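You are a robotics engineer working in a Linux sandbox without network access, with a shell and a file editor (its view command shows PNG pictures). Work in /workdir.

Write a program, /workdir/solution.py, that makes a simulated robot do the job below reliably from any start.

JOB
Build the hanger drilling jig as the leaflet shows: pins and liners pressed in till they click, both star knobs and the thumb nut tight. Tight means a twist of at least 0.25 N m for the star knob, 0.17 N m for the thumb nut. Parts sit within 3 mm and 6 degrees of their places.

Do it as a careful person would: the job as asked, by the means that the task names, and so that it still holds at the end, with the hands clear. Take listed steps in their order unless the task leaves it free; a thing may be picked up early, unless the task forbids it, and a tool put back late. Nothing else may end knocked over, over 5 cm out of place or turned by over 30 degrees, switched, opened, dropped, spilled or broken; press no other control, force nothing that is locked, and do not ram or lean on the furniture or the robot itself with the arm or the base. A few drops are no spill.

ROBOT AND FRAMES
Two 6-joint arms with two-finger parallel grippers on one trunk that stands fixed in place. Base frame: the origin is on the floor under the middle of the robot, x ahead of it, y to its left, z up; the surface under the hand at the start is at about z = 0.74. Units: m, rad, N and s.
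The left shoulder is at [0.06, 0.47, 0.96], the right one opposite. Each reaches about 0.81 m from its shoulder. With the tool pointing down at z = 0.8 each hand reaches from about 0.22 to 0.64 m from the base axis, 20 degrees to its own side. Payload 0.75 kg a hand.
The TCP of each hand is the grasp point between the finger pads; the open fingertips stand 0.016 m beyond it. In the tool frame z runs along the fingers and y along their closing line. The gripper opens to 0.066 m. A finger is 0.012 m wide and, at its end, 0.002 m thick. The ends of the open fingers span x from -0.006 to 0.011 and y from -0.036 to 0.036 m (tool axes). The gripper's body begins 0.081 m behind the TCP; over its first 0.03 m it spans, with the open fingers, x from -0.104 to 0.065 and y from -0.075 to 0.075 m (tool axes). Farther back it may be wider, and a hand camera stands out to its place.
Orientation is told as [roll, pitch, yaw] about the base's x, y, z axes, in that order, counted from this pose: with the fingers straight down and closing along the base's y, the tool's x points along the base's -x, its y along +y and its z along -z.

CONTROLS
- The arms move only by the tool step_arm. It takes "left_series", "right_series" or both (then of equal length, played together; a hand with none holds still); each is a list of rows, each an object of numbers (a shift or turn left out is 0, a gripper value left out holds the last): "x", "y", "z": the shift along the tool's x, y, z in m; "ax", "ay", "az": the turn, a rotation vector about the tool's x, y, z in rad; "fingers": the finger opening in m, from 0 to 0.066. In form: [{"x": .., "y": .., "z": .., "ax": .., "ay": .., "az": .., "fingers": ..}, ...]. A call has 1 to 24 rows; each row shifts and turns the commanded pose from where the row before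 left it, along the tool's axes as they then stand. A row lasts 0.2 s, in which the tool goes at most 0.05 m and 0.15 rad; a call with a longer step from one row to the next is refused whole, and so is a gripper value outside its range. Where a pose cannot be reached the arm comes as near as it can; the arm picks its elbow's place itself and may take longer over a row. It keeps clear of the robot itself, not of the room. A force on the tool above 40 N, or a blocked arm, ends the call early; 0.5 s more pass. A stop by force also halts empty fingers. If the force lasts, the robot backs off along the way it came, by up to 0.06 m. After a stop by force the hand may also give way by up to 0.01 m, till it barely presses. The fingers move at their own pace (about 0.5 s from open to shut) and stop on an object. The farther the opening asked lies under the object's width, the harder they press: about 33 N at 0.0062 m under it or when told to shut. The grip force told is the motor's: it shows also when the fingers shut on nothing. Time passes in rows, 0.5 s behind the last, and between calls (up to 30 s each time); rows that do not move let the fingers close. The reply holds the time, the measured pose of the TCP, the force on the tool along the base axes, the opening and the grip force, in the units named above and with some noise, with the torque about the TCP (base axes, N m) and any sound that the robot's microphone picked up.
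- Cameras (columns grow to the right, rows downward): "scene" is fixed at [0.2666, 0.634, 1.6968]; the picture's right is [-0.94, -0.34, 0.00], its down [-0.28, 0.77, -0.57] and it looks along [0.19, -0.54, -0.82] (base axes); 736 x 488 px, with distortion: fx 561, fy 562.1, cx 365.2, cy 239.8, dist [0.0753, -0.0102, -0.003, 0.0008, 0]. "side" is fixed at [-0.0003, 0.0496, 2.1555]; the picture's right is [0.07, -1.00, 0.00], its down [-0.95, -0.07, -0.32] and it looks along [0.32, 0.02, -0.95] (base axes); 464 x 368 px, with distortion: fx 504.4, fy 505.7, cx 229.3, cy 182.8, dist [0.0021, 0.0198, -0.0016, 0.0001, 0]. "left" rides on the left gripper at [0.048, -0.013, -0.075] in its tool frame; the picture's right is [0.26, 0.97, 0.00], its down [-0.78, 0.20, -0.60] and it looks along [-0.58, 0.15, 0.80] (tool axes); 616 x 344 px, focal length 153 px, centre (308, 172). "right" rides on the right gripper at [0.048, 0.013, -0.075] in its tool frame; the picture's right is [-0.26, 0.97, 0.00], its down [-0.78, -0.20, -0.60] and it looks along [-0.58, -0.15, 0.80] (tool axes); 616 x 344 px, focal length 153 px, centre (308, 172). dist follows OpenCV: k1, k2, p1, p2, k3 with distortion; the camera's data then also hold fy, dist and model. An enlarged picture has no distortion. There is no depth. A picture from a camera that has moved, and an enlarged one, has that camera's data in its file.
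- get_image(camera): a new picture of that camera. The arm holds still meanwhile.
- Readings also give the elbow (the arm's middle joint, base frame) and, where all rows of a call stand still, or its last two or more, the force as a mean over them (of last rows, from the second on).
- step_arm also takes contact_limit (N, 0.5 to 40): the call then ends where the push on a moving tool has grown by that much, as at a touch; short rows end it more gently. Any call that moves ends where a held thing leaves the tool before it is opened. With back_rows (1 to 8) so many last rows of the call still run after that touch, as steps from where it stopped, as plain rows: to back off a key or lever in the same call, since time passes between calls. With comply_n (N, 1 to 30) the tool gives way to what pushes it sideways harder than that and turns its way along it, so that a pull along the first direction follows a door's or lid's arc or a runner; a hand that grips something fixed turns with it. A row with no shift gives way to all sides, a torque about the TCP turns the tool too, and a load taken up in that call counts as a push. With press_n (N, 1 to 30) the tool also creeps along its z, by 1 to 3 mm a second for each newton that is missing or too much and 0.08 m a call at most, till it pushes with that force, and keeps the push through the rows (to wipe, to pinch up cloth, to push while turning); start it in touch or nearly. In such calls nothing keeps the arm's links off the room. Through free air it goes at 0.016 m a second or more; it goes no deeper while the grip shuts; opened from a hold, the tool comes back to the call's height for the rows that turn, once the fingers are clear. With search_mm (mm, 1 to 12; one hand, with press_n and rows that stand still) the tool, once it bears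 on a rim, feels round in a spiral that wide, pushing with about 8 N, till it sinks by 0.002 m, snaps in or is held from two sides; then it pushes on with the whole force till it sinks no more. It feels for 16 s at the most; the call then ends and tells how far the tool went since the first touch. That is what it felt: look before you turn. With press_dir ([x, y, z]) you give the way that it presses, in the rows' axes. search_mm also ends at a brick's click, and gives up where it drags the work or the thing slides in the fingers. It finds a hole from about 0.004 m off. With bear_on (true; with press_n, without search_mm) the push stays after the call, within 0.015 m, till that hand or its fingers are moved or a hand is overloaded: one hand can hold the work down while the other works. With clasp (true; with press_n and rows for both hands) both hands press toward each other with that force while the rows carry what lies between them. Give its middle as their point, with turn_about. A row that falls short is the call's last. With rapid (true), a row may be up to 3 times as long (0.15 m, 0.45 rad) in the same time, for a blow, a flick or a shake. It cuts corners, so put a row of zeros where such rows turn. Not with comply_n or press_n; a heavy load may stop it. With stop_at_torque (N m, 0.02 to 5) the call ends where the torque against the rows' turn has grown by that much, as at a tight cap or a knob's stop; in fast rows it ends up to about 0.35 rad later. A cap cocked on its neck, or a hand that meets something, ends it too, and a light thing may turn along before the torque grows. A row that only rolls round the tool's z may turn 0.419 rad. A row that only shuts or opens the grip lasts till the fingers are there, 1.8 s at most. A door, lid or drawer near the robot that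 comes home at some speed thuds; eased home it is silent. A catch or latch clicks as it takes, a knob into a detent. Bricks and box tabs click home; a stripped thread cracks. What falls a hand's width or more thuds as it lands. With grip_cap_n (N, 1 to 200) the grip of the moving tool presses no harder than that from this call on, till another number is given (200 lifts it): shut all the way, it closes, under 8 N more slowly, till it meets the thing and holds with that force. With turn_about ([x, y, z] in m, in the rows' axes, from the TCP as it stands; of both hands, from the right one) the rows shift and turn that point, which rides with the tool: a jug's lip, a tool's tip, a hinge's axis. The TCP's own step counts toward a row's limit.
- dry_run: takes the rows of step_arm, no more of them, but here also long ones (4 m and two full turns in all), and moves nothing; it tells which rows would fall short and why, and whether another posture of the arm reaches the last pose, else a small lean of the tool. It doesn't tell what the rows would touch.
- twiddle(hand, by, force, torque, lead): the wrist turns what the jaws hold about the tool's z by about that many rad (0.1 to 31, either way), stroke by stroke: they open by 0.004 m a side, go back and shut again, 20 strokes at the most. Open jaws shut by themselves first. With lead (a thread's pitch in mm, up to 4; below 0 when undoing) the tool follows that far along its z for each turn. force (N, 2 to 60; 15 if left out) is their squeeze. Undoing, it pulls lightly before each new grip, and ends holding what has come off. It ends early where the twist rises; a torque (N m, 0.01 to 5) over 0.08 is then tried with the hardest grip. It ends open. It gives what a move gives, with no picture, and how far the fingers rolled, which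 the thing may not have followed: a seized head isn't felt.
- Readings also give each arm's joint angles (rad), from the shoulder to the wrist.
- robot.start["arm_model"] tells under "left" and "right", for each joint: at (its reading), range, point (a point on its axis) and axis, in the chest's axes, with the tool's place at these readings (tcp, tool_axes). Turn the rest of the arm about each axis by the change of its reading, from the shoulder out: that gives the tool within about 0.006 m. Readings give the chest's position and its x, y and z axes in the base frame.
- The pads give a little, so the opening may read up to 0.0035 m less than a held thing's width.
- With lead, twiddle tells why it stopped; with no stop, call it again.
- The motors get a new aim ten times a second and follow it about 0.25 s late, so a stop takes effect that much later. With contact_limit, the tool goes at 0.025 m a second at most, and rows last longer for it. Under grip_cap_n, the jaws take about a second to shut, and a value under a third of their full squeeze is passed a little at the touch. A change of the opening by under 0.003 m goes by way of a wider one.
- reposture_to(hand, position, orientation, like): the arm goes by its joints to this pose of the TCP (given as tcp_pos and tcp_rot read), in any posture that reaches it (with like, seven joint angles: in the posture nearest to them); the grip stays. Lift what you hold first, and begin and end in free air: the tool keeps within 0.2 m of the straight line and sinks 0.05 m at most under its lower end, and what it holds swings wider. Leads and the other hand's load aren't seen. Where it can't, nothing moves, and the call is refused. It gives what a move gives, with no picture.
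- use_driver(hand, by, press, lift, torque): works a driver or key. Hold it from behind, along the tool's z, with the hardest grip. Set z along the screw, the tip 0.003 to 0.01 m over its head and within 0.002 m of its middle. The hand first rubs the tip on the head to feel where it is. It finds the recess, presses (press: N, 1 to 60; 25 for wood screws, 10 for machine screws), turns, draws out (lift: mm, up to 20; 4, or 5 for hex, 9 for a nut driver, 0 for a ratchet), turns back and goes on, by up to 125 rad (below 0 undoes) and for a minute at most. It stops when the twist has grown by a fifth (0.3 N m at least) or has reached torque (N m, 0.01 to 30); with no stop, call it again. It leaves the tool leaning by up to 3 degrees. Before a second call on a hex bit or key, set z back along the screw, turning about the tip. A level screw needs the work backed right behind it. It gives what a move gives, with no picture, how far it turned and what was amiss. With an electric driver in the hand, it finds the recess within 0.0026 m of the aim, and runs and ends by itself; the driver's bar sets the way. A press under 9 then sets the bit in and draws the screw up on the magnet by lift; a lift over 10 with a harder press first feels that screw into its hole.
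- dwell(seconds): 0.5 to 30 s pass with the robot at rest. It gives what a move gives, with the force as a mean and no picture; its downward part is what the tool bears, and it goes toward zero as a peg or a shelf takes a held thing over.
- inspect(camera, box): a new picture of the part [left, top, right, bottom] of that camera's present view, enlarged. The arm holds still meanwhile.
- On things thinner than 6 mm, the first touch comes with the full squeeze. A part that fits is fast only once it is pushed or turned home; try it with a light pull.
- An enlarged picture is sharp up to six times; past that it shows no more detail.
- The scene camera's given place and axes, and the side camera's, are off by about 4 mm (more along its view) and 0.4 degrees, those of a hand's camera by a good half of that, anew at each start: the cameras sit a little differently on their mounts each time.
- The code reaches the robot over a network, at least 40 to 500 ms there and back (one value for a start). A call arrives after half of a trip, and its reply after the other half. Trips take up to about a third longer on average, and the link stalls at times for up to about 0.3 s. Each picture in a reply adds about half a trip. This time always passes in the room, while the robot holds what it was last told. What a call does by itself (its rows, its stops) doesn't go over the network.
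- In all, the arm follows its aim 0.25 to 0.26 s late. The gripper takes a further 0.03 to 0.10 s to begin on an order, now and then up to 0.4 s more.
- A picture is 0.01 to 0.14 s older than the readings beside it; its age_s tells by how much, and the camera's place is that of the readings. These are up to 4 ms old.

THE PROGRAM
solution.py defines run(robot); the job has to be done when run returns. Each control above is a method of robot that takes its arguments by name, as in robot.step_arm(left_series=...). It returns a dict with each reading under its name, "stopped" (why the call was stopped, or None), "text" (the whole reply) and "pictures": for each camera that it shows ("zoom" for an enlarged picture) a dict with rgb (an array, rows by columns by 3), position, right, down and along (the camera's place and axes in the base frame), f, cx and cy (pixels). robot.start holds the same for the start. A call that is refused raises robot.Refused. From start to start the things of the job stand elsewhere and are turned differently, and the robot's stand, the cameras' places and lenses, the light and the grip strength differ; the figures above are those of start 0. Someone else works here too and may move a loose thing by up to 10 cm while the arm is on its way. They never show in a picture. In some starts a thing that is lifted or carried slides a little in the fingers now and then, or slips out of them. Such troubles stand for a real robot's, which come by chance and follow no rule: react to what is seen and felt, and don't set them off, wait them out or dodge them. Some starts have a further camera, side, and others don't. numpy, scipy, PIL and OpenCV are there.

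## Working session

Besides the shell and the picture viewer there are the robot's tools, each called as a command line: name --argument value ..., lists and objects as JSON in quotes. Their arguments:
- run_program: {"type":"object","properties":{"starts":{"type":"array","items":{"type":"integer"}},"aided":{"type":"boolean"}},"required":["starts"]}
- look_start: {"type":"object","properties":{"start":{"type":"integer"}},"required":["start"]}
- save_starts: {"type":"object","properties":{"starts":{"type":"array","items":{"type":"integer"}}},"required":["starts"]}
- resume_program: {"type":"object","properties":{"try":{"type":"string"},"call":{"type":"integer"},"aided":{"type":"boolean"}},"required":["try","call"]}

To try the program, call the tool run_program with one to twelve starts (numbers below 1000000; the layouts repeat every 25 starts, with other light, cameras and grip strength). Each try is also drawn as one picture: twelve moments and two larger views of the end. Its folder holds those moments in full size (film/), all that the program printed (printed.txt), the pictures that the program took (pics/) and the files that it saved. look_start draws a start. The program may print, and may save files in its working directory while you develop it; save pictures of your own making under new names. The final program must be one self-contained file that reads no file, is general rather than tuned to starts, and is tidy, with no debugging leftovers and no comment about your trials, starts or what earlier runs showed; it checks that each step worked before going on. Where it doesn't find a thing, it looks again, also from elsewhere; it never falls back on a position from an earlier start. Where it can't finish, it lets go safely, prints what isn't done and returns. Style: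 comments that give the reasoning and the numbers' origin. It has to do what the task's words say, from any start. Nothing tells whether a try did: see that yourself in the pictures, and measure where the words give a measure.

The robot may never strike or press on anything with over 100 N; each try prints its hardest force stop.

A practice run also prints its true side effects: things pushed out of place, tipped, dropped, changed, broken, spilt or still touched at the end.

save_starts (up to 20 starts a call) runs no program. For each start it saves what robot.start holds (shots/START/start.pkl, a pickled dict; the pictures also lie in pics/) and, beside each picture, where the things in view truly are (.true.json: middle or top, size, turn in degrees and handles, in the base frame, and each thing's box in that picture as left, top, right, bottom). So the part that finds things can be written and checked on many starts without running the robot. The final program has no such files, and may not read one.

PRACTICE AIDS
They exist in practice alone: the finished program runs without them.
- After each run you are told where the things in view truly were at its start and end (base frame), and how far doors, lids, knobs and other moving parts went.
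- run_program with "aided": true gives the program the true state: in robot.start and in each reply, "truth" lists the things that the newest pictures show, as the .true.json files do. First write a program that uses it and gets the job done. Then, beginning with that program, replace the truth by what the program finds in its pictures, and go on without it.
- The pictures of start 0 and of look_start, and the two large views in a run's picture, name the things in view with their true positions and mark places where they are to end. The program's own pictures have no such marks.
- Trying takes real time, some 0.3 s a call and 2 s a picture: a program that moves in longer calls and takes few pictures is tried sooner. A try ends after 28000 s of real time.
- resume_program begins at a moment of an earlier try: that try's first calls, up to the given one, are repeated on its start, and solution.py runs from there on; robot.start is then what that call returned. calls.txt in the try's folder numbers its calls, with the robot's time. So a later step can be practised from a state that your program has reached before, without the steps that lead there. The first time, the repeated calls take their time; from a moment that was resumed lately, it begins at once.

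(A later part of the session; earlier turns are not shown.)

```bash
cd /workdir; cat src/a_geom.py src/b_shapes.py src/c_parts.py
```

```text
"""Builds the hanger drilling jig.

The arms read their own pose some millimetres and degrees wrong, so each first calibrates itself
against the jig's base with its hand camera. Every thing is a small solid model whose outline is
fitted to the edges in a picture. That finds the parts, tells how a part sits in the fingers and
checks that it has come to its place. Poses are 4 x 4 matrices, in metres; sizes are given in mm.
"""
import functools
import itertools
import re
import pickle, time  #DBG

import cv2
import numpy as np
from numpy.linalg import inv, norm
from scipy.ndimage import binary_erosion, gaussian_filter
from scipy.optimize import least_squares
from scipy.spatial import ConvexHull
from scipy.spatial.transform import Rotation

MM = 1e-3
DEG = np.pi / 180
TABLE = 0.74
X, Y, Z = 0, 1, 2


# ---------------------------------------------------------------- poses

def pose(place=(0, 0, 0), axes=np.eye(3)):
    T = np.eye(4)
    T[:3, :3], T[:3, 3] = axes, place
    return T


def shift(x=0, y=0, z=0):
    return pose((x, y, z))


def turn(axis, angle):
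    """The turn about a coordinate axis; an array of angles gives an array of poses."""
    T = np.zeros(np.shape(angle) + (4, 4)) + np.eye(4)
    i, j = (axis + 1) % 3, (axis + 2) % 3
    T[..., i, i] = T[..., j, j] = np.cos(angle)
    T[..., j, i] = np.sin(angle)
    T[..., i, j] = -np.sin(angle)
    return T


def apply(T, points):
    return points @ np.swapaxes(T[..., :3, :3], -1, -2) + (T[:3, 3] if T.ndim == 2 else T[..., None, :3, 3])


def nudge(T, step):
    """T shifted by step[:3] and turned about its own origin by step[3:], along the outer axes."""
    return pose(T[:3, 3] + step[:3], cv2.Rodrigues(np.asarray(step[3:], float))[0] @ T[:3, :3])


def gap(A, B):
    """The step that nudges B to A."""
    return np.r_[A[:3, 3] - B[:3, 3], Rotation.from_matrix(A[:3, :3] @ B[:3, :3].T).as_rotvec()]


def spread(*mm_and_degrees):
    return np.array(mm_and_degrees) * [MM, MM, MM, DEG, DEG, DEG]


def wrap(angle, period=2 * np.pi):
    return (angle + period / 2) % period - period / 2


def grid(*axes):
    return np.stack(np.meshgrid(*axes, indexing='ij'), -1)


DOWN = turn(Y, np.pi)


def leaning(yaw, lean):
    """The tool's axes with level jaws and the fingers leaning from straight down towards yaw."""
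    return turn(Z, yaw) @ turn(Y, -lean) @ DOWN


# ---------------------------------------------------------------- solid models

class Box:
    def __init__(self, length, width, bottom, top, x=0, y=0):
        self.middle = np.array([x, y, (bottom + top) / 2]) * MM
        self.half = np.array([length, width, top - bottom]) * MM / 2

    def depth(self, points):
        """About how deep the points lie inside; negative outside."""
        d = self.half - np.abs(points - self.middle)
        return np.minimum(np.minimum(d[..., 0], d[..., 1]), d[..., 2])

    def creases(self):
        """For each edge: points on it, its direction and two directions across it."""
        for k in range(3):
            along, a, b = np.roll(np.eye(3), -k, 0)
            n = int(self.half[k] / MM + 1.3)
            line = np.outer((np.arange(n) + 0.5) / n * 2 - 1, along)
            for i, j in itertools.product((-1, 1), repeat=2):
                yield np.broadcast_arrays(self.middle + (line + i * a + j * b) * self.half, along, a, b)

    def limbs(self, eye):
        return []


class Rod:
    """An upright cylinder with chamfers below and above; lobes make it a star of five."""

    def __init__(self, diameter, bottom, top, chamfers=(0, 0), x=0, y=0, lobes=0):
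        r, (low, high) = diameter / 2, chamfers
        profile = [(r - low, bottom)] * (low > 0) + [(r, bottom + low), (r, top - high)]
        self.r, self.z = np.array(profile + [(r - high, top)] * (high > 0)).T * MM
        self.foot, self.lobes = np.array([x, y, 0]) * MM, lobes * MM

    def depth(self, points):
        x, y, z = np.moveaxis(points - self.foot, -1, 0)
        r = np.interp(z, self.z, self.r)
        if self.lobes:
            r = r + self.lobes * np.cos(5 * np.arctan2(y, x))
        return np.minimum(r - np.hypot(x, y), np.minimum(z - self.z[0], self.z[-1] - z))

    def creases(self):
        n = 12 * int(self.r.max() / MM / 3 + 1.6)
        a = np.arange(n)[:, None] * 2 * np.pi / n
        out, round_ = np.c_[np.cos(a), np.sin(a), 0 * a], np.c_[-np.sin(a), np.cos(a), 0 * a]
        for r, z in zip(self.r, self.z):
            r = r + self.lobes * np.cos(5 * a)
            along = round_ * r - out * 5 * self.lobes * np.sin(5 * a)
            yield np.broadcast_arrays(self.foot + out * r + [0, 0, z], along, out, np.eye(3)[Z])

    def limbs(self, eye):
        """Points on the two upright lines where the wall turns away from the eye."""
        x, y, _ = eye - self.foot
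        r = self.r.max()
        if self.lobes or np.hypot(x, y) <= r:
            return []
        low, high = self.z[self.r == r]
        n = int((high - low) / MM / 1.5 + 0.8)
        heights = np.outer(low + (high - low) * (np.arange(n) + 0.5) / n, [0, 0, 1])
        angles = np.arctan2(y, x) + np.arccos(r / np.hypot(x, y)) * np.array([-1, 1])
        return [self.foot + heights + [r * np.cos(a), r * np.sin(a), 0] for a in angles]


class Shape:
    """Bodies, less cuts, plus posts that stand in the cuts."""

    def __init__(self, bodies, cuts=(), posts=()):
        self.bodies, self.cuts, self.posts = bodies, cuts, posts
        creases = [c for b in (*bodies, *cuts, *posts) for c in b.creases()]
        points, along, a, b = map(np.vstack, zip(*creases))
        # A crease is real where the solid fills neither none, half nor all of a ring round it.
        ring = (np.arange(8) + 0.5) * np.pi / 4
        inside = sum(self.depth(points + 0.3 * MM * (np.cos(t) * a + np.sin(t) * b)) > 0 for t in ring)
        self.points, self.along = points[inside % 4 > 0], along[inside % 4 > 0]
        self.low, self.high = self.points.min(0), self.points.max(0)

    def depth(self, points):
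        d = np.max([b.depth(points) for b in self.bodies], 0)
        for b in self.cuts:
            d = np.minimum(d, -b.depth(points))
        for b in self.posts:
            d = np.maximum(d, b.depth(points))
        return d

    def edges(self, eye):
        points = np.vstack([self.points] + [p for b in (*self.bodies, *self.posts) for p in b.limbs(eye)])
        return points, np.vstack([self.along, np.tile([0, 0, 1], (len(points) - len(self.points), 1))])

    def hides(self, points, eye):
        """Which points lie behind the shape; each ray is sampled within the bounding box."""
        rays = eye - points + 1e-9
        a, b = (self.low - points) / rays, (self.high - points) / rays
        near, far = np.minimum(a, b).max(1).clip(0), np.maximum(a, b).min(1).clip(None, 1)
        hidden = far > near
        if hidden.any():
            t = near[hidden, None] + (far - near)[hidden, None] * np.linspace(0.1, 1, 24) ** 2
            samples = points[hidden, None] + t[..., None] * rays[hidden, None]
            hidden[hidden] = (self.depth(samples) > 0.12 * MM).any(1)
        return hidden


class Group:
    """Shapes with their poses, taken as one rigid thing."""

    def __init__(self, members):
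        self.members = members

    def edges(self, eye):
        found = [(s.edges(apply(inv(T), eye)), T) for s, T in self.members]
        return (np.vstack([apply(T, points) for (points, _), T in found]),
                np.vstack([along @ T[:3, :3].T for (_, along), T in found]))

    def hides(self, points, eye):
        hidden = np.zeros(len(points), bool)
        for shape, T in self.members:
            back = inv(T)
            hidden[~hidden] = shape.hides(apply(back, points[~hidden]), apply(back, eye))
        return hidden


class Convex:
    def __init__(self, corners):
        self.planes = ConvexHull(corners).equations

    def hides(self, points, eye):
        a = points @ self.planes[:, :3].T + self.planes[:, 3]
        b = self.planes[:, :3] @ eye + self.planes[:, 3]
        t = a / (a - b + 1e-12)
        return np.where(b < a, t, 0).max(1).clip(0) < np.where(b > a, t, 1).min(1).clip(None, 1)


def finger_shapes(opening):
    """The fingers in the tool's frame, a little too large, as what blocks the hand camera's view."""
    sections = [(-2.5, 12.5, -1.5, 4.5, 17), (-22, 23, 3, 28, -38), (-29, 31, 4, 30, -52), (-29, 31, 4, 30, -70)]
    shapes = []
    for side in (-1, 1):
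        rings = [np.array([(x, side * (opening / 2 / MM + y), z) for x in (x0, x1) for y in (y0, y1)]) * MM
                 for x0, x1, y0, y1, z in sections]
        shapes += [(Convex(np.vstack(piece)), np.eye(4)) for piece in (rings[:2], rings[1:])]
    return Group(shapes)


# ---------------------------------------------------------------- the kit, as measured in close-up pictures

def skin(shape, step=1.5 * MM):
    """Points all over a shape's surface."""
    points = grid(*(np.linspace(a + 1e-4, b - 1e-4, int((b - a) / step) + 2) for a, b in zip(shape.low, shape.high)))
    inside = np.array([shape.depth(layer) > 0 for layer in points])
    return points[inside & ~binary_erosion(inside)]


def core(shape, count=120):
    """Some points well inside a shape."""
    points = np.random.default_rng(0).uniform(shape.low, shape.high, (50 * count, 3))
    return points[shape.depth(points) > 2 * MM][:count]


class Kind:
    """A sort of part, upright, with its origin under its middle.

    ways: in how many turns about its axis it looks the same (0: it is round).
    grips: where the pads may take it, best first: (height, width, poses of the closing line from y).
        The last ones, from end to end or from corner to corner, only serve to shift one that lies awkwardly.
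    rests: how else it can lie on a table, as turns (axis, degrees).
    reversible: it looks the same upside down.
    weight: in N, for the sag of the arm; the heavy ones are reckoned as aluminium.
    """

    def __init__(self, name, colour, shape, ways=0, grips=(), rests=(), reversible=False, weight=0.4):
        self.name, self.colour, self.shape, self.ways, self.grips = name, colour, shape, ways, grips
        self.skin, self.core, self.weight = skin(shape), core(shape), weight
        self.middle = np.array([0, 0, shape.high[2] / 2])
        self.radius = norm(shape.points - self.middle, axis=1).max()
        self.rests = [self.tipped(*rest) for rest in [(X, 0), *rests]]
        self.leans = [self.tipped(axis, angle) for axis in (Y, X)[:1 + (ways == 2)] for angle in (15, 30, 45, 60)]
        spins = turn(Z, np.arange(ways or 72) * 2 * np.pi / (ways or 72))
        self.fine_twins = np.vstack([spins] + reversible * [spins @ shift(*2 * self.middle) @ turn(X, np.pi)])
        self.twins = self.fine_twins[::1 if ways else 3]

    def tipped(self, axis, degrees):
        """The pose, turned so, with the middle over the origin and the lowest point level with it."""
        T = turn(axis, degrees * DEG) @ shift(*-self.middle)
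        return shift(z=-apply(T, self.shape.points)[:, 2].min()) @ T


BOTH = (-1, 1)
BASE = Kind('base', 'grey', Shape(
    [Box(170, 230, 0.5, 17.6)] + [Rod(8, 17, 18.5, x=i * 73, y=j * 103) for i in BOTH for j in BOTH],
    [Box(131.5, 41.3, 6, 17.6), Box(34, 74, 6, 17.6)] + [Box(61.6, 27.6, 15, 17.6, y=j * 85) for j in BOTH]
    + [Rod(10, 3, 17.6, x=70, y=j * 45) for j in BOTH],
    [Rod(9.8, 10, 92.5, (0, 1), y=j * 85) for j in BOTH]))
RACK = Kind('rack', 'wood', Shape(
    [Box(165, 105, 0.4, 23.3)], [Rod(d, 3, 23.3, x=x, y=j * 31) for x, d in ((-60, 21), (0, 14.5), (60, 10)) for j in BOTH]), 1)

ACROSS = [np.eye(4)]
ENDWISE = [turn(X, k * np.pi / 2) for k in BOTH]
ASIDE = [shift(2.5 * MM)]  # a little off the axis, where the fingertips would else touch something
PIN = Kind('stop pin', 'grey', Shape([Rod(10, 0, 11.5, (1, 0)), Rod(16, 11.5, 40, (0.6, 1.5))]),
           0, [(29, 16, ACROSS), (22, 16, ACROSS), (29, 16, ASIDE), (35, 16, ACROSS), (20, 40, [ASIDE[0] @ ENDWISE[0]])],
           [(Y, 90), (Y, 180)])
STRIP = Kind('backing strip', 'wood', Shape([Box(130, 39.8, 0.4, 11.6)]),
             2, [(7, 40, ACROSS), (8.5, 40, ACROSS), (6, 12, ENDWISE)], [(X, 90)], True)
RISER = Kind('riser', 'blue', Shape([Box(60, 26, 0, 47.8)], [Rod(11.6, 0, 47.8)]),
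             2, [(35, 26, ACROSS), (24, 26, ACROSS), (24, 48, ENDWISE), (43, 26, ACROSS), (43, 26, [shift(k * 16 * MM) for k in BOTH])],
             [(X, 90), (Y, 90)], True, 1.9)
# The plate hangs level from its own stud, which the jaws can take from any side.
PLATE = Kind('guide plate', 'red', Shape(
    [Box(50, 200, 0.3, 11.6), Box(140, 50, 0.3, 11.6)],
    [Box(41.3, 21.2, 9, 11.6)] + [Rod(11, 0.3, 11.6, y=j * 85) for j in BOTH] + [Rod(20, 0.3, 11.6, x=j * 45) for j in BOTH],
    [Rod(5.4, 9, 35.8, (0, 0.6))]), 2, [(22, 6, turn(Z, np.arange(0, 180, 15) * DEG))], weight=4.3)
WASHER = Kind('washer', 'grey', Shape([Rod(25, 0, 8, (0.7, 0.7))], [Rod(10.8, 0, 8)]),
              0, [(6.5, 25, ACROSS), (8.3, 25, ACROSS), (4, 25, ACROSS)], [(Y, 90)], True)
# A star knob is held between a lobe and the hollow opposite.
KNOB = Kind('star knob', 'grey', Shape([Rod(21.8, 0, 15.7), Rod(38.3, 15.7, 28, (0, 3.3), lobes=1.85)]),
            5, [(20.5, 38.5, [shift(1.8 * MM) @ turn(Z, k * np.pi / 2) for k in BOTH]), (14, 28, ENDWISE[:1])],
            [(Y, -90), (Y, -69), (Y, 180)])
LINER = Kind('liner', 'yellow', Shape([Rod(19.9, 0, 12.2, (0.8, 0)), Rod(26, 12.2, 19.7, (0, 0.7))], [Rod(14.3, 0, 19.7)]),
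             0, [(18.5, 26, ACROSS), (20.3, 26, ACROSS), (16, 26, ACROSS), (20.3, 26, ASIDE), (10, 20, ENDWISE[:1]),
                 (10, 29, [shift(y=1.5 * MM) @ turn(X, 40 * DEG)])],
             [(Y, 90), (Y, 76), (Y, 180)])
BUSHING = Kind('bushing', 'grey', Shape(
    [Rod(14.1, 0, 19.3, (0.8, 0)), Rod(32, 19.3, 23, (0, 0.7)), Rod(23.8, 23, 37, (0, 0.7))], [Rod(9, 0, 37)]),
    0, [(31.5, 24, ACROSS), (21, 32, ACROSS), (35, 24, ACROSS), (31.5, 24, ASIDE), (6, 14, ACROSS),
        (18.5, 41, [shift(y=2.5 * MM) @ turn(X, 63 * DEG)])], [(Y, 106), (Y, 65), (Y, 180)])
KEEPER = Kind('keeper bar', 'yellow', Shape([Box(39.7, 20, 0, 16.1), Box(64, 20, 16.1, 20.9)], [Rod(7.1, 0, 20.9)]),
              2, [(13, 20, ACROSS), (10.5, 21, ENDWISE)], [(X, 90), (Y, 180)])
NUT = Kind('thumb nut', 'yellow', Shape([Rod(18.5, 0, 8), Rod(25, 8, 17.8, (0, 0.7))], [Rod(6.4, 0, 17.8)]),
           0, [(13, 25, ACROSS), (15, 25, ACROSS), (9, 18, ENDWISE[:1]), (9, 28, [shift(y=1.5 * MM) @ turn(X, 39 * DEG)])],
           [(Y, 90), (Y, 68), (Y, 180)])
KINDS = [PIN, STRIP, RISER, PLATE, WASHER, KNOB, LINER, BUSHING, KEEPER, NUT]


class Place:
    """Where a part belongs on its holder. It goes the last depth (mm) down a hole or a stud."""

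    def __init__(self, kind, holder, x, y, z, depth):
        self.kind, self.holder, self.T, self.depth = kind, holder, shift(x * MM, y * MM, z * MM), depth * MM


# The leaflet's steps in their order. The base's studs end 93.5 mm over the table, the risers at
# 64 mm and the plate at 76 mm; the plate's own stud ends 35.8 mm over its underside.
STEPS = [[Place(PIN, BASE, 70, j * 45, 6.2, 11.5) for j in BOTH],
         [Place(STRIP, BASE, 0, 0, 6, 11.5)],
         [Place(RISER, BASE, 0, j * 85, 15, 78.5) for j in BOTH],
         [Place(PLATE, BASE, 0, 0, 64, 29.5)],
         [Place(WASHER, BASE, 0, j * 85, 76, 17.5) for j in BOTH],
         [Place(KNOB, BASE, 0, j * 85, 84, 9.5) for j in BOTH],
         [Place(LINER, PLATE, j * 45, 0, -0.4, 12.2) for j in BOTH],
         [Place(BUSHING, PLATE, j * 45, 0, 0.8, 19.3) for j in BOTH],
         [Place(KEEPER, PLATE, 0, 0, 9, 26.8)],
         [Place(NUT, PLATE, 0, 0, 29.9, 5.9)]]
PLACES = sum(STEPS, [])
PRESSED = (PIN, LINER)
# The threads are M10 and M6: the pitch, the twist (N m) that the job calls tight, and how far
# under its width the part is gripped while it runs down (about 5 N a millimetre).
SCREWED = {KNOB: (1.5 * MM, 0.25, 2.5 * MM), NUT: (1 * MM, 0.17, 5 * MM)}


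class Part:
    """place: where it has been put in. home: it is also down, clicked or tight."""

    def __init__(self, kind, T):
        self.kind, self.T, self.place, self.home, self.lost, self.tamped = kind, T, None, False, False, 0

    @property
    def middle(self):
        return apply(self.T, self.kind.middle)

    @property
    def skin(self):
        return apply(self.T, self.kind.skin)
```

```bash
cd /workdir; cat src/d_vision.py src/j_find.py
```

```text
# ---------------------------------------------------------------- fitting outlines to pictures

class View:
    """A picture without distortion, its camera's pose and the things that block its sight."""

    def __init__(self, picture):
        self.rgb, self.f = picture['rgb'], picture['f']
        self.centre = np.array([picture['cx'], picture['cy']]) - 0.5
        self.size = np.array(self.rgb.shape[1::-1])
        u, _, v = np.linalg.svd(np.transpose([picture[k] for k in ('right', 'down', 'along')]))
        self.T = pose(picture['position'], u @ v)
        self.blockers = []  # (shape, pose in the camera's frame)
        # In logarithms, an edge has the same strength in any light.
        self.log = cv2.GaussianBlur(np.log(self.rgb.astype(np.float32) + 25), (0, 0), 0.8)
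        self.maps, self.unexplained = {}, np.ones(self.rgb.shape[:2], np.uint8)
        self.colours, self.q = None, None  # q: the joint angles at which a hand's camera took it

    def pixel(self, points):
        c = (points - self.T[:3, 3]) @ self.T[:3, :3]
        return self.f * c[..., :2] / np.maximum(c[..., 2:], 1e-3) + self.centre

    def sees(self, points, others=()):
        uv = self.pixel(points)
        seen = ((uv > 2) & (uv < self.size - 3)).all(-1)
        front = Group([(shape, self.T @ T) for shape, T in self.blockers] + list(others))
        seen[seen] = ~front.hides(points[seen], self.T[:3, 3])
        return seen

    def outline(self, shape, T, others=()):
        """The shape's visible edge points, with their pixels and the normals there."""
        points, along = shape.edges(apply(inv(T), self.T[:3, 3]))
        points, along = apply(T, points), along @ T[:3, :3].T
        seen = self.sees(points, [(shape, T), *others])
        points, along = points[seen], along[seen]
        uv = self.pixel(points)
        t = self.pixel(points + 1e-4 * along / norm(along, axis=1, keepdims=True)) - uv
        return points, uv, t[:, ::-1] * [-1, 1] / (norm(t, axis=1, keepdims=True) + 1e-9)

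    def slopes(self, points, normals, origin):
        """How far each edge point's pixel moves along its normal as the thing is nudged."""
        c = (points - self.T[:3, 3]) @ self.T[:3, :3]
        d = np.c_[normals, -(normals * c[:, :2]).sum(1) / c[:, 2]] * self.f / c[:, 2:] @ self.T[:3, :3].T
        return np.c_[d, np.cross(points - origin, d)]

    def edges_across(self, uv, normals, reach):
        """The strength (0 to 1) and offset of the edges met along each normal."""
        steps = np.arange(-reach - 2, reach + 3)
        line = 0
        for aside in (-1.5, 0, 1.5):
            at = (uv + aside * normals[:, ::-1] * [1, -1])[:, None] + steps[:, None] * normals[:, None]
            line = line + cv2.remap(self.log, at.astype(np.float32), None, cv2.INTER_LINEAR,
                                    borderMode=cv2.BORDER_REPLICATE) / 3
        change = (line[:, 2:] - line[:, :-2]) / 2
        grey = change.mean(-1)
        # Changes of colour count double: shadows make none.
        g = np.sqrt(grey ** 2 + 4 * ((change - grey[..., None]) ** 2).sum(-1))
        a, b, c = g[:, :-2], g[:, 1:-1], g[:, 2:]
        peak = (b > a) & (b >= c)
        offset = steps[2:-2] + np.where(peak, (a - c) / (2 * (a - 2 * b + c) - 1e-9), 0)
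        return peak * b ** 2 / (b ** 2 + FAINT ** 2), offset

    def explain(self, shapes):
        """Keeps the edges of things that are known from attracting a search for others."""
        drawn = np.ones_like(self.unexplained)
        for shape, T in shapes:
            drawn[tuple(np.rint(self.outline(shape, T)[1]).astype(int).T[::-1])] = 0
        self.maps, self.unexplained = {}, cv2.erode(drawn, np.ones((5, 5), np.uint8))

    def edge_maps(self, cell):
        """Edge strength in eight directions, pooled over cells of that many pixels."""
        if cell not in self.maps:
            mix = np.float32([[1 / 3, 1 / 3, 1 / 3], [1.41, -1.41, 0], [0.82, 0.82, -1.63]])
            gx, gy = (cv2.Sobel(self.log, -1, *order, scale=1 / 8) @ mix.T for order in ((1, 0), (0, 1)))
            u, v = (gx * gx - gy * gy).sum(-1), 2 * (gx * gy).sum(-1)
            strength, double_angle = np.hypot(u, v), np.arctan2(v, u)
            strength *= self.unexplained / (strength + FAINT ** 2)
            maps = []
            for k in range(8):
                e = cv2.blur(strength * np.maximum(np.cos(double_angle - k * np.pi / 4), 0) ** 2, (2, 2))
                e = cv2.dilate(e, np.ones((cell | 1, cell | 1), np.uint8))[cell // 2::cell, cell // 2::cell]
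                maps.append(np.pad(cv2.GaussianBlur(e, (0, 0), 0.6), 1))
            self.maps[cell] = np.array(maps)
        return self.maps[cell]

    def agreement(self, uv, normals, cell):
        """The pooled edge strength at these pixels; nothing outside the picture."""
        maps = self.edge_maps(cell)
        u, v = np.moveaxis(np.clip(uv / cell + 1, 0, np.array(maps.shape[:0:-1]) - 1).astype(int), -1, 0)
        return maps[np.rint(np.arctan2(normals[:, 1], normals[:, 0]) / np.pi * 8).astype(int) % 8, v, u]


FAINT = 0.025  # an edge of this slope, in log brightness a pixel, counts half: about twice the grain


class Fit:
    """Draws a shape's outline onto the edges in the views, starting at T.

    sigma tells how far it may lie from prior (or T), along the given axes. score is the share of
    the outline that ends on an edge, and weight the inverse covariance of the pose.
    """

    def __init__(self, views, shape, T, sigma, others=(), reaches=(12, 6, 4), prior=None, axes=np.eye(3)):
        prior = T if prior is None else prior
        frame = np.kron(np.eye(2), axes)
        belief = frame @ np.diag(sigma ** -2) @ frame.T
        self.T, self.score, self.weight, self.count = T, 0, belief, 0
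        for reach in reaches:
            seen = [(view, *view.outline(shape, self.T, others)) for view in views]
            seen = [(view.slopes(points, normals, self.T[:3, 3]), *view.edges_across(uv, normals, reach))
                    for view, points, uv, normals in seen if len(points) >= 12]
            if not seen:
                return
            slopes, strength, offset = map(np.vstack, zip(*seen))
            step, strayed = np.zeros(6), gap(self.T, prior)
            # Each point is drawn to all edges near it at first, and in the end only to the nearest.
            for blur in np.geomspace(reach / 2, max(reach / 10, 0.8), 8):
                miss = offset - (slopes @ step)[:, None]
                pull = strength * np.exp(-miss ** 2 / (2 * blur ** 2))
                total = pull.sum(1)
                # Neighbouring points share their errors, so four count as one.
                weighted = slopes.T * (total / (total + 0.3) / blur ** 2 / 4)
                self.weight = weighted @ slopes + belief
                force = weighted @ ((pull * miss).sum(1) / (total + 1e-9)) - belief @ (step + strayed)
                step = step + np.linalg.solve(self.weight, force)
            self.T = nudge(self.T, step)
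        miss = offset - (slopes @ step)[:, None]
        self.score, self.count = (strength * np.exp(-miss ** 2 / (2 * 1.2 ** 2))).max(1).mean(), len(miss)

    @property
    def support(self):
        """How many points lie on edges, beyond the third that would by chance."""
        return (self.score - 0.3) * self.count


def sweep(views, shape, T, shifts, coarse, others=()):
    """How well the outline agrees with the edges for each shift of T, to within coarse metres."""
    total, count = np.zeros(len(shifts)), 0
    for view in views:
        points, _, normals = view.outline(shape, T, others)
        if len(points) >= 12:
            cell = int(np.clip(coarse * view.f / norm(points.mean(0) - view.T[:3, 3]), 2, 8))
            every = len(points) // 150 + 1
            points, normals = points[::every], normals[::every]
            total += view.agreement(view.pixel(points + shifts[:, None]), normals, cell).sum(1)
            count += len(points)
    return total / max(count, 1)


def peaks(scores, shifts, apart, most):
    """The indices of the best scores whose shifts lie apart."""
    scores, found = scores.copy(), []
    while len(found) < most and scores.max(initial=0) > 0:
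        found.append(scores.argmax())
        scores[norm(shifts - shifts[found[-1]], axis=1) < apart] = 0
    return found


def level_shifts(reach, step):
    steps = np.arange(-reach, reach + step / 2, step)
    return grid(steps, steps, [0]).reshape(-1, 3)


def locate(views, shape, guesses, sigma, reach, step, others=(), most=3, axes=np.eye(3)):
    """The best fit among those that start within reach of a guessed pose, along the first two axes."""
    shifts, starts = level_shifts(reach, step) @ axes.T, []
    for T in guesses:
        scores = sweep(views, shape, T, shifts, step, others)
        starts += [(scores[k], shift(*shifts[k]) @ T) for k in peaks(scores, shifts, 2.5 * step, most)]
    starts = [start for _, start in sorted(starts, key=lambda s: -s[0])[:most]] or guesses[:1]
    wide = int(np.clip(2 * step * views[0].f / norm(starts[0][:3, 3] - views[0].T[:3, 3]), 6, 24))
    return max((Fit(views, shape, start, sigma, others, (wide, wide // 2 + 2, 4), axes=axes) for start in starts),
               key=lambda fit: fit.score)


# ---------------------------------------------------------------- finding things on the table

# Colours as the logarithms of red over green and of blue over green, less those of the table.
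# Measured so, they are the same in any light and camera to about 0.03.
PALETTE = {'table': (0, 0), 'grey': (0.05, 0.08), 'wood': (0.26, -0.26), 'yellow': (0.3, -0.6),
           'red': (0.7, 0), 'blue': (-0.15, 0.3)}
UNSEEN = len(PALETTE)


def tones(view):
    red, green, blue = cv2.split(np.log(cv2.GaussianBlur(view.rgb.astype(np.float32), (0, 0), 1) + 6))
    return np.dstack([red - green, blue - green])


def table_tone(views):
    """The commonest colour of the table's plane in one camera's views."""
    points = grid(np.arange(0.3, 0.65, 0.005), np.arange(-0.45, 0.45, 0.005), [TABLE]).reshape(-1, 3)
    samples = np.vstack([tones(v)[tuple(v.pixel(points[v.sees(points)]).astype(int).T[::-1])] for v in views])
    bins = np.arange(-1, 1, 0.005)
    counts = gaussian_filter(np.histogram2d(*samples.T, bins)[0], 3)
    return bins[np.array(np.unravel_index(counts.argmax(), counts.shape))]


def paint(view, tone):
    """Gives each pixel its nearest colour of the palette; UNSEEN on the fingers and towards the horizon."""
    labels = norm(tones(view)[:, :, None] - np.float32(tone + [*PALETTE.values()]), axis=-1).argmin(-1)
    pixels = grid(*(np.linspace(3, size - 4, size // 4) for size in view.size))
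    rays = np.dstack([(pixels - view.centre) / view.f, np.ones(pixels.shape[:2])]) @ view.T[:3, :3].T
    rays /= norm(rays, axis=-1, keepdims=True)
    seen = view.sees(view.T[:3, 3] + 0.3 * rays) & (rays[..., 2] < -0.4)
    view.colours = cv2.medianBlur(np.uint8(np.where(cv2.resize(np.uint8(seen.T), view.size), labels, UNSEEN)), 7)
    return view


class Volume:
    """A grid over the table that tells, for each point, in how many views it shows each colour.

    ground: the cells in which a part may be; all of the table if it is left out.
    """
    CORNER, STEP, SIZE = np.array([0.17, -0.63, TABLE]), 3 * MM, (224, 420, 50)

    def __init__(self, views, ground=None):
        self.floor = self.CORNER + self.STEP * grid(*map(np.arange, self.SIZE[:2]), [0])[:, :, 0]
        self.counts = np.zeros((UNSEEN, *self.SIZE), np.uint8)
        for view in views:
            # Each level of the grid is a plane, which a homography maps into the picture.
            camera = np.array([[view.f, 0, view.centre[0]], [0, view.f, view.centre[1]], [0, 0, 1]]) @ view.T[:3, :3].T
            levels = [camera @ np.c_[[0, 1, 0], [1, 0, 0], (self.CORNER - view.T[:3, 3]) / self.STEP + [0, 0, k]]
                      for k in range(self.SIZE[2])]
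            seen = [cv2.warpPerspective(view.colours, H, self.SIZE[1::-1], None, cv2.INTER_NEAREST | cv2.WARP_INVERSE_MAP,
                                        cv2.BORDER_CONSTANT, UNSEEN) for H in levels]
            self.counts += np.stack(seen, -1) == np.arange(UNSEEN, dtype=np.uint8)[:, None, None, None]
        self.total = np.maximum(self.counts.sum(0, np.uint8), 1)
        self.ground = self.table() if ground is None else ground

    def share(self, colour, roots, points):
        """The mean share of views that show the colour at these points, counted from each root."""
        strides = [self.SIZE[1] * self.SIZE[2], self.SIZE[2], 1]
        index = np.add.outer(*(np.rint(p / self.STEP).astype(int) @ strides for p in (roots - self.CORNER, points)))
        return (self.counts[[*PALETTE].index(colour)].take(index, mode='clip') / self.total.take(index, mode='clip')).mean(1)

    def strange(self, relief, size):
        """Where no view shows the table, nor does the relief explain that, over a patch of that size."""
        hidden = (self.counts[0, :, :, 0] == 0) & (relief.headroom(self.floor[:, :, None], 4) > -MM)
        return cv2.morphologyEx(np.uint8(hidden), cv2.MORPH_OPEN, disc(size / self.STEP)) > 0

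    def roots(self, kind, relief, raised):
        """Where a part may stand: on the table, or also on and in the things of the relief."""
        x, y, _ = np.moveaxis(self.floor, -1, 0)
        larger = cv2.dilate(np.uint8(self.strange(relief, 2 * kind.radius + 8 * MM)), disc(7))
        points = self.floor[self.ground & (x < 0.775) & (np.abs(y) < 0.56) & (larger == 0)]
        if not raised:
            return points[relief.headroom(points[:, None], 2) > -MM]
        low, high = ((extreme(relief.heights, disc(9))[relief.cells(points)] - TABLE) / self.STEP
                     for extreme in (cv2.erode, cv2.dilate))
        return np.vstack([points[(low < k + 0.6) & (high > k - 0.6)] + [0, 0, k * self.STEP] for k in range(36)])

    def table(self):
        """The cells that are the table's: those seen as such, and all that lie behind them."""
        seen = cv2.morphologyEx(np.uint8(2 * self.counts[0, :, :, 0] > self.total[:, :, 0]), cv2.MORPH_OPEN, disc(7))
        _, patches, sizes, _ = cv2.connectedComponentsWithStats(seen)
        hull = cv2.convexHull(cv2.findNonZero(np.uint8(patches == 1 + sizes[1:, cv2.CC_STAT_AREA].argmax())))
        return np.maximum.accumulate(cv2.fillConvexPoly(0 * seen, hull, 1), 0) > 0

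    def clutter(self, relief):
        """The relief of the things that do not belong to the job.

        Such a thing ends below the first level through which the table is seen. No view looks over
        the leaflets, but they lean back at 60 degrees from their feet.
        """
        # Tall things hide some of the table round them from all views.
        strange = self.strange(relief, 20 * MM) & self.ground & (relief.headroom(self.floor[:, :, None], 36) > -30 * MM)
        rows = np.arange(self.SIZE[0])[:, None]
        behind = rows - np.maximum.accumulate(np.where(strange, 0, rows), 0)
        free = self.counts[0] > 0
        heights = np.minimum(np.where(free.any(-1), free.argmax(-1) * self.STEP, 0.3), 20 * MM + 1.75 * behind * self.STEP)
        tops = (self.floor + heights[..., None] * [0, 0, 1])[strange]
        clutter = Relief()
        clutter.add(np.vstack([tops + offset for offset in level_shifts(MM, 2 * MM)]))
        return clutter


def best_views(views, point, most):
    """Those that see the point largest and most from above."""
    def worth(view):
        uv, ray = view.pixel(point), view.T[:3, 3] - point
        seen = (uv > 8).all() and (uv < view.size - 8).all() and view.colours[int(uv[1]), int(uv[0])] != UNSEEN
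        return seen * view.f * ray[2] / (ray @ ray)
    return [view for view in sorted(views, key=worth)[-most:] if worth(view)]


def postures(kind, rests):
    """The poses at the origin that a part can have in these rests, 15 degrees or 10 mm apart."""
    found = []
    for rest in rests:
        period = 360 if abs(rest[2, 2]) < 0.99 else 360 / (kind.ways or 360)
        found += [turn(Z, yaw * DEG) @ rest for yaw in np.arange(0, period, min(15, 0.6 / kind.radius))]
    return found


# The search goes from the easy and the common to the rare: the kinds, their rests, and whether on
# top of other things. What has been found is a floor and a screen for what comes later.
LARGE = [PLATE, STRIP, RISER]
STAGES = [(LARGE, 'upright', False), ([kind for kind in KINDS if kind not in LARGE], 'upright', False),
          (KINDS, 'lying', False), (KINDS, 'upright', True), (KINDS, 'lying', True), (KINDS, 'leaning', True)]


def candidates(views, volume, kind, rest, raised, relief, around):
    """Fits of the kind wherever its colour shows; on the bare table, only where it also stands out."""
    roots, starts = volume.roots(kind, relief, raised), []
    for T in postures(kind, {'upright': kind.rests[:1], 'lying': kind.rests[1:], 'leaning': kind.leans}[rest]):
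        # Only the top shows a steel part's colour: its sides mirror the table.
        core = apply(T, kind.core)
        core = core[np.argsort(core[:, 2], kind='stable')[-len(core) // 4:]]
        at = roots[volume.share(kind.colour, roots, core[::len(core) // 4]) > 0.3]
        inside = volume.share(kind.colour, at, core)
        at, inside = at[inside > 0.45], inside[inside > 0.45]
        if not raised:
            ring = core + 18 * MM * core * [1, 1, 0] / (norm(core[:, :2], axis=1, keepdims=True) + 1e-9)
            at = at[inside - volume.share(kind.colour, at, ring) > 0.25]
        while len(at):
            # The outline changes little within a few centimetres.
            near = norm(at - at[0] - [15 * MM, 0, 0], axis=1) < 40 * MM
            middle, shifts, at = at[near].mean(0), at[near] - at[near].mean(0), at[~near]
            scores = sweep(best_views(views, middle + core.mean(0), 4), kind.shape, shift(*middle) @ T, shifts, volume.STEP)
            starts += [(scores[k], shift(*middle + shifts[k]) @ T) for k in peaks(scores, shifts, 15 * MM, 2)]
    sigma = spread(3, 3, 3, 6, 6, 8) if rest == 'leaning' else spread(3, 3, 2, 2, 2, 8) if raised else spread(3, 3, 0.3, 0.5, 0.5, 8)
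    found, tried = [], []
    for _, T in sorted(starts, key=lambda start: -start[0]):
        middle = apply(T, kind.middle)
        if len(tried) < (90 if raised else 12) and sum(norm(middle - other) < 15 * MM for other in tried) < 3:
            tried.append(middle)
            fit = Fit(best_views(views, middle, 6), kind.shape, T, sigma, around(middle), (8, 4))
            found.append((fit.score, Part(kind, fit.T)))
    return found


def close_fit(views, kind, guesses, sigma, others):
    """The best fit of the kind to close-ups, with its score. At such a scale the views disagree by some
    pixels, so each is scored on its own."""
    T = locate(views, kind.shape, guesses, sigma, 8 * MM, 2 * MM, others).T
    fits = [Fit([view], kind.shape, T, spread(1, 1, 0.5, 0.5, 0.5, 2), others, (8, 4)) for view in views]
    return np.average([fit.score for fit in fits], weights=[fit.count + 1e-9 for fit in fits]), Part(kind, T)


def overlap(part, other):
    """Whether two things cannot both be there."""
    return any((b.kind.shape.depth(apply(inv(b.T) @ a.T, a.kind.core)) > 0).mean() > 0.12 for a, b in ((part, other), (other, part)))
```

```bash
cd /workdir; cat src/k_job.py | sed -n 1,300p
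```

```text
# ---------------------------------------------------------------- keeping track of the things

def seated(kind, off):
    """Whether a part with this offset is down in its place. The shallow pockets are 2.6 mm deep."""
    return off[2] < (1.7 if kind in (RISER, KEEPER) else 3) * MM and norm(off[3:5]) < 4 * DEG


class Bench:
    """The arms, and what they know of the things on the table."""

    def __init__(self, robot):
        self.robot, self.arms = robot, [Arm(robot, name) for name in ('left', 'right')]
        self.out = None  # the arm that is over the table
        self.fixtures, self.parts, self.step = [], [], STEPS[0]
        self.overview, self.explained, self.clutter = None, Relief(), Relief()

    def set_up(self):
        for arm in self.arms:
            arm.swing(parked(arm))
        base = Part(BASE, find_base(self.robot))
        self.fixtures.append(base)
        self.explained.add(base.skin)
        views = []
        for arm in self.arms:
            self.use(arm)
            near, far = calibrate(arm, base.T, self.relief()), survey(arm, self.relief())
            arm.tone = table_tone(far)
            views += [paint(view, arm.tone) for view in near + far]
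            note('survey', arm=arm.name, errors=arm.errors, base=base.T, views=[pack(v) for v in far], cal=[pack(v) for v in near])  #DBG
        self.take_stock(views)
        self.find()

    def take_stock(self, views):
        self.overview = Volume(views)
        self.clutter = self.overview.clutter(self.explained)
        racks = candidates(views, self.overview, RACK, 'upright', False, self.standing(), self.around)
        score, rack = max(racks, key=lambda found: found[0], default=(0, None))
        if score > 0.5:
            self.admit(rack)
        self.search(views, self.overview, 0.65)

    def use(self, arm):
        """Only one arm is over the table at a time."""
        if self.out not in (None, arm):
            travel(self.out, parked(self.out), self.relief())
        self.out = arm

    # -- what stands where

    def standing(self, *but):
        relief = Relief()
        for thing in self.fixtures + self.parts:
            if thing not in but and not thing.lost and all(arm.part is not thing for arm in self.arms):
                relief.add(thing.skin)
        return relief

    def relief(self, *but):
        return Relief(np.maximum(self.standing(*but).heights, self.clutter.heights))

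    def around(self, point, *but):
        """The shapes that may block the sight of something at the point."""
        return [(p.kind.shape, p.T) for p in self.fixtures + self.parts
                if p not in but and not p.lost and norm(p.middle - point) < p.kind.radius + 0.12]

    def loose(self, kind=None):
        return [p for p in self.parts if not p.place and not p.lost and kind in (None, p.kind)]

    def holder(self, place):
        return next(p for p in self.fixtures + self.parts if p.kind is place.holder)

    def goal(self, place):
        holder = self.holder(place)
        if holder.kind is BASE or holder.place:
            return holder.T @ place.T
        return self.goal(next(other for other in PLACES if other.kind is holder.kind)) @ place.T

    def spots(self, relief):
        """Roomy spots on the table, mostly where both arms reach well."""
        floor = self.overview.floor
        free = self.overview.ground & (relief.heights[relief.cells(floor)] < TABLE + MM)
        room = cv2.distanceTransform(np.uint8(free), cv2.DIST_L2, 3).ravel() * Volume.STEP
        points = floor.reshape(-1, 3)
        worth = (np.minimum(room, 0.05) + 0.03 - 0.15 * norm(points - [0.37, 0, TABLE], axis=1)) * (room > 0.025)
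        return points[peaks(worth, points, 50 * MM, 16)]

    # -- finding the parts

    def missing(self, kind):
        return sum(place.kind is kind for place in PLACES) - sum(part.kind is kind for part in self.parts)

    def vacant(self, part):
        return not any(overlap(part, other) for other in self.fixtures + self.parts)

    def admit(self, thing):
        sunk = TABLE - apply(thing.T, thing.kind.shape.points)[:, 2].min()
        thing.T = shift(z=sunk * (sunk > -1.5 * MM)) @ thing.T
        (self.parts if thing.kind in KINDS else self.fixtures).append(thing)
        self.explained.add(thing.skin)
        self.clutter = self.overview.clutter(self.explained)
        note('admit', kind=thing.kind.name, T=thing.T)  #DBG
        # One that has gone astray on its way in may well have come to its place.
        for place in self.step:
            if place.kind is thing.kind and all(part.place is not place for part in self.parts):
                off = min((gap(thing.T @ twin, self.goal(place)) for twin in thing.kind.twins), key=lambda off: norm(off[3:]))
                if norm(off[:2]) > 2.5 * MM or norm(off[3:5]) > 10 * DEG:
                    continue
                if thing.kind in (*PRESSED, *SCREWED):
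                    thing.place = place if off[2] < place.depth + (1.5 if thing.kind in SCREWED else -3) * MM else None
                elif seated(thing.kind, off) and (abs(off[5]) < 4 * DEG or not thing.kind.ways):
                    thing.T, thing.place, thing.home = nudge(self.goal(place), off * [1, 1, 0, 0, 0, 1]), place, True

    def look_round(self, point, radius, yaws=(-60, 0, 60)):
        """Pictures from the arm that is out if the point is not far over on the other side."""
        arm = max(self.arms, key=lambda arm: arm.side * point[1] + 0.1 * (arm is self.out))
        self.use(arm)
        return [paint(view, arm.tone) for view in look_round(arm, point, radius, self.relief(), yaws)]

    def identify(self, suspect):
        """Looks closely at what was taken for a part; gives the missing part that fits there, if one does."""
        middle, floor = suspect.middle, suspect.skin[:, 2].min()
        views, others = self.look_round(middle, suspect.kind.radius + 25 * MM), self.around(middle)
        if not views:
            return None
        free, level = spread(3, 3, 2, 4, 4, 8), spread(3, 3, 0.3, 0.5, 0.5, 8)
        foot, sigma = (shift(*middle[:2], TABLE), level) if floor < TABLE + 2 * MM else (shift(*middle[:2], floor), free)
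        # A free fit scores a little better than it deserves.
        leans = [foot @ T for T in postures(suspect.kind, suspect.kind.leans)]
        rivals = [close_fit(views, suspect.kind, guesses, free, others) for guesses in ([suspect.T], leans)]
        rivals = [(score - 0.08, part) for score, part in rivals]
        rivals += [close_fit(views, kind, [foot @ T for T in postures(kind, [rest])], sigma, others)
                   for kind in KINDS if self.missing(kind) and kind.colour == suspect.kind.colour for rest in kind.rests]
        score, part = max((rival for rival in rivals if self.vacant(rival[1])), key=lambda rival: rival[0], default=(0, None))
        note('identify', kind=suspect.kind.name, T=suspect.T, views=[pack(v) for v in views], rivals=[(s, p.kind.name, p.T) for s, p in rivals])  #DBG
        say('identify', suspect.kind.name[-6:], np.rint(middle * 1e3), *['%s %.1f:%.2f' % (p.kind.name[-6:], p.T[2, 2], s) for s, p in sorted(rivals[2:] + [r for r in rivals[:2] if r[0] >= score], key=lambda r: -r[0])[:2]])  #DBG
        return part if score > 0.5 else None

    def search(self, views, volume, sure=1):
        """Adds the missing parts that these views show. Only one that stands plainly on the table and
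        scores over sure is taken without a close look; a liner and the thumb nut are too alike for that."""
        doubtful, checked = [], []

        def sift(found, least, sure):
            for score, part in sorted(found, key=lambda found: -found[0]):
                if (score > least and self.missing(part.kind) and self.vacant(part) and len(checked) < 25
                        and all(norm(part.middle - other) > 10 * MM for other in checked)):
                    if score < sure or part.kind in (LINER, NUT):
                        checked.append(part.middle)
                        part = self.identify(part)
                    if part:
                        self.admit(part)

        for kinds, rest, raised in STAGES:
            if not any(map(self.missing, kinds)):
                continue
            for view in views if raised else []:
                view.explain([(thing.kind.shape, thing.T) for thing in self.fixtures + self.parts])
            standing = self.standing()
            found = [each for kind in kinds if self.missing(kind)
                     for each in candidates(views, volume, kind, rest, raised, standing, self.around)]
            # True parts score 0.55 and more; the other things on the table now and then as much.
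            sift(found, 0.55, sure if rest == 'upright' and not raised else 1)
            doubtful += found
        sift(doubtful, 0.45, 1)

    def find(self):
        """Looks for the parts that are lost or missing: round where they were, then over the whole table."""
        ground = self.overview.ground
        if not any(map(self.missing, KINDS)):
            # All parts have been seen apart from the clutter, so there is none to be found in it.
            ground = ground & (self.clutter.headroom(self.overview.floor[:, :, None], 0) > -MM)
        lost = [part for part in self.parts if part.lost]
        self.parts = [part for part in self.parts if not part.lost]
        for part in lost:
            views = self.look_round(part.middle, part.kind.radius + 0.11, (-70, -25, 25, 70))
            note('local', views=[pack(v) for v in views], kind=part.kind.name, T=part.T)  #DBG
            self.search(views, Volume(views, ground))
        for aside in ((0, 0, 0), (0.03, -0.08, -0.02)):
            if any(map(self.missing, KINDS)):
                views = []
                for arm in sorted(self.arms, key=lambda arm: arm is not self.out):
                    self.use(arm)
                    views += [paint(view, arm.tone) for view in survey(arm, self.relief(), aside)]
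                note('resurvey', views=[pack(v) for v in views])  #DBG
                self.search(views, Volume(views, ground))
        if names := [kind.name for kind in KINDS if self.missing(kind)]:
            raise Stuck('not found: ' + ', '.join(names))


# ---------------------------------------------------------------- the job

MOST_TRIES = 14


class Job(Bench):
    def __init__(self, robot):
        super().__init__(robot)
        self.mishaps, self.dice = 0, np.random.default_rng(0)

    def sight_goal(self, view, place, part, T):
        """Where the place is by this picture, which shows the part at T."""
        holder = self.holder(place)
        others = self.around(T[:3, 3], holder, part) + [(part.kind.shape, T)]
        fit = Fit([view], holder.kind.shape, holder.T, spread(0.7, 0.7, 0.7, 0.15, 0.15, 0.25), others, (8, 4))
        say('  holder', mmdeg(gap(fit.T @ place.T, holder.T @ place.T)), '%.2f' % fit.score, fit.count)  #DBG
        return (fit.T if fit.score > 0.5 else holder.T) @ place.T

    # -- carrying

    def close_in(self, arm, tool, opening):
        """Lines the open fingers up just over the part, and lowers them round it."""
        above = clear_over(tool, bulk(arm, opening), self.relief(), 10 * MM)
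        arm.play([{'fingers': opening}] + arm.rows(arm.line(above, 12 * MM)))
        arm.settle(above, 2 * MM)
        if not arm.lower(shift(z=MM) @ tool):
            raise Mishap('the fingers came down on something')
        arm.settle(tool, 1.5 * MM)

    def pick(self, part, move):
        """Takes the part, unless a close look shows it too far from where the move was planned for."""
        arm, kind = move.arm, part.kind
        self.use(arm)
        opening = min(move.width + SLACK, FULL_OPENING)
        travel(arm, arm.joints(clear_over(move.tool, bulk(arm, opening), self.relief(), 35 * MM)), self.relief())
        view = arm.look(part.middle, kind.radius + 15 * MM)
        fit = locate([view], kind.shape, [part.T], spread(5, 5, 0.4, 0.15, 0.15, 5), 12 * MM, 2 * MM, self.around(part.middle, part))
        say('pick', kind.name, arm.name, 'lean', round(np.arcsin(-move.tool[2, 0]) / DEG), 'q', arm.q, 'seen', mmdeg(gap(fit.T, part.T)), '%.2f' % fit.score)  #DBG
        note('pick', kind=kind.name, view=pack(view), T=fit.T, was=part.T)  #DBG
        if fit.score < 0.4:
            part.lost = True
            raise Mishap(f'the {kind.name} is not where it was')
        tool, part.T = fit.T @ inv(part.T) @ move.tool, fit.T
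        planned, now = hand_cost(arm, np.array([move.tool, shift(z=1.5 * MM) @ tool]), move.width - np.array([0, 2 * MM]),
                                 self.relief(part), HOVER)
        if now > planned + CARRY:
            return False
        self.close_in(arm, tool, opening)
        arm.grip(0)
        say('  gripped', round(arm.opening / MM, 1), arm.reply[arm.name + '_grip_force'], 'off', mmdeg(gap(arm.hand, tool)))  #DBG
        # The pads give up to 3.5 mm.
        if not -4.5 * MM < arm.opening - move.width < 3 * MM:
            part.lost = True
            arm.grip(opening)
            raise Mishap(f'the fingers missed the {kind.name}')
        # The fingers centre the part between them; along them it stays where it was.
        x, _, z = (inv(arm.hand) @ tool)[:3, 3]
        arm.part, arm.held = part, shift(x, 0, z) @ inv(tool) @ part.T
        arm.glide(clear_over(arm.hand, bulk(arm), self.relief(), 30 * MM), 15 * MM)
        return True

    def look_at_held(self, arm):
        """Finds out how the part sits in the fingers by now.

        One picture tells little about distance, so a slide is believed only if it fits clearly better.
        """
        kind = arm.part.kind
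        view = arm.look(apply(arm.hand @ arm.held, kind.middle), max(kind.radius, 40 * MM))
        hand = arm.hand_at(view.q)
        # Most parts lie exactly in the middle between the pads, unless they are held by their ends.
        if kind not in (KNOB, PLATE) and abs(arm.held[Y, Z]) < 0.05:
            centred = hand @ shift(y=-arm.held[Y, 3]) @ arm.held
            fit = Fit([view], kind.shape, centred, spread(1.5, 1.5, 1.5, 0.1, 0.1, 0.1))
            if fit.score > 0.65:
                arm.centre(hand[:3, Y] @ gap(fit.T, centred)[:3])
                hand = arm.hand_at(view.q)
                say('  centring', np.round(np.array(arm.middles[-3:]) / MM, 1))  #DBG
        was, axes = hand @ arm.held, hand[:3, [0, 2, 1]]
        fit = Fit([view], kind.shape, was, spread(0.8, 0.7, 0.5, 0.7, 1, 1.2), axes=axes)
        swivels = [hand @ pose(PAD) @ turn(Y, a * DEG) @ pose(-PAD) @ arm.held for a in range(-24, 25, 6)]
        slid = locate([view], kind.shape, swivels, spread(3, 3, 0.7, 1.5, 2, 5), 10 * MM, 1.25 * MM, most=4, axes=axes)
        say('  held', mmdeg(gap(inv(hand) @ fit.T, arm.held)), '%.2f' % fit.score, fit.count, 'or', mmdeg(gap(inv(hand) @ slid.T, arm.held)), '%.2f' % slid.score, 'opening', round(arm.opening / MM, 1))  #DBG
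        note('held', kind=kind.name, view=pack(view), T=fit.T, slid=slid.T, was=was)  #DBG
        arm.held = inv(hand) @ (slid if slid.score > 0.45 and slid.support > 1.25 * fit.support else fit).T
        return view

    def bring(self, arm, target, height, turning=0):
        """Carries the part over the target, turned the way that suits the arm best, and looks at it there."""
        kind, relief = arm.part.kind, self.relief()
        twins = kind.fine_twins
        # It does no harm if the fingertips land a little before the part does.
        costs = lambda twins: hand_cost(arm, shift(z=3 * MM) @ target @ twins @ inv(arm.held), np.full(len(twins), arm.opening), relief, height, turning)
        cost = costs(twins)
        for _ in range(3):
            say('  place cost %.1f' % cost.min())  #DBG
            if not np.isfinite(cost.min()):
                break
            best = cost.argmin()
            travel(arm, arm.joints(arm.tool(target @ twins[best], height)), relief)
            view = self.look_at_held(arm)
            cost = costs(twins)
            if cost[best] < cost.min() + 3:
                return twins[best], view
        raise Mishap(f'the {kind.name} sits badly in the fingers')

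    def let_go(self, arm, width=0):
        """Takes the push off, opens the fingers and rises clear."""
        opening = min(max(arm.opening, width) + 1.5 * MM + SLACK, FULL_OPENING)
        above = clear_over(arm.hand, bulk(arm, opening), self.relief(), 35 * MM)
        arm.play(arm.rows([arm.aim(arm.q, 0 * arm.q)] * 2) + [{'fingers': float(opening)}] + arm.rows(arm.line(above, 15 * MM)))
```

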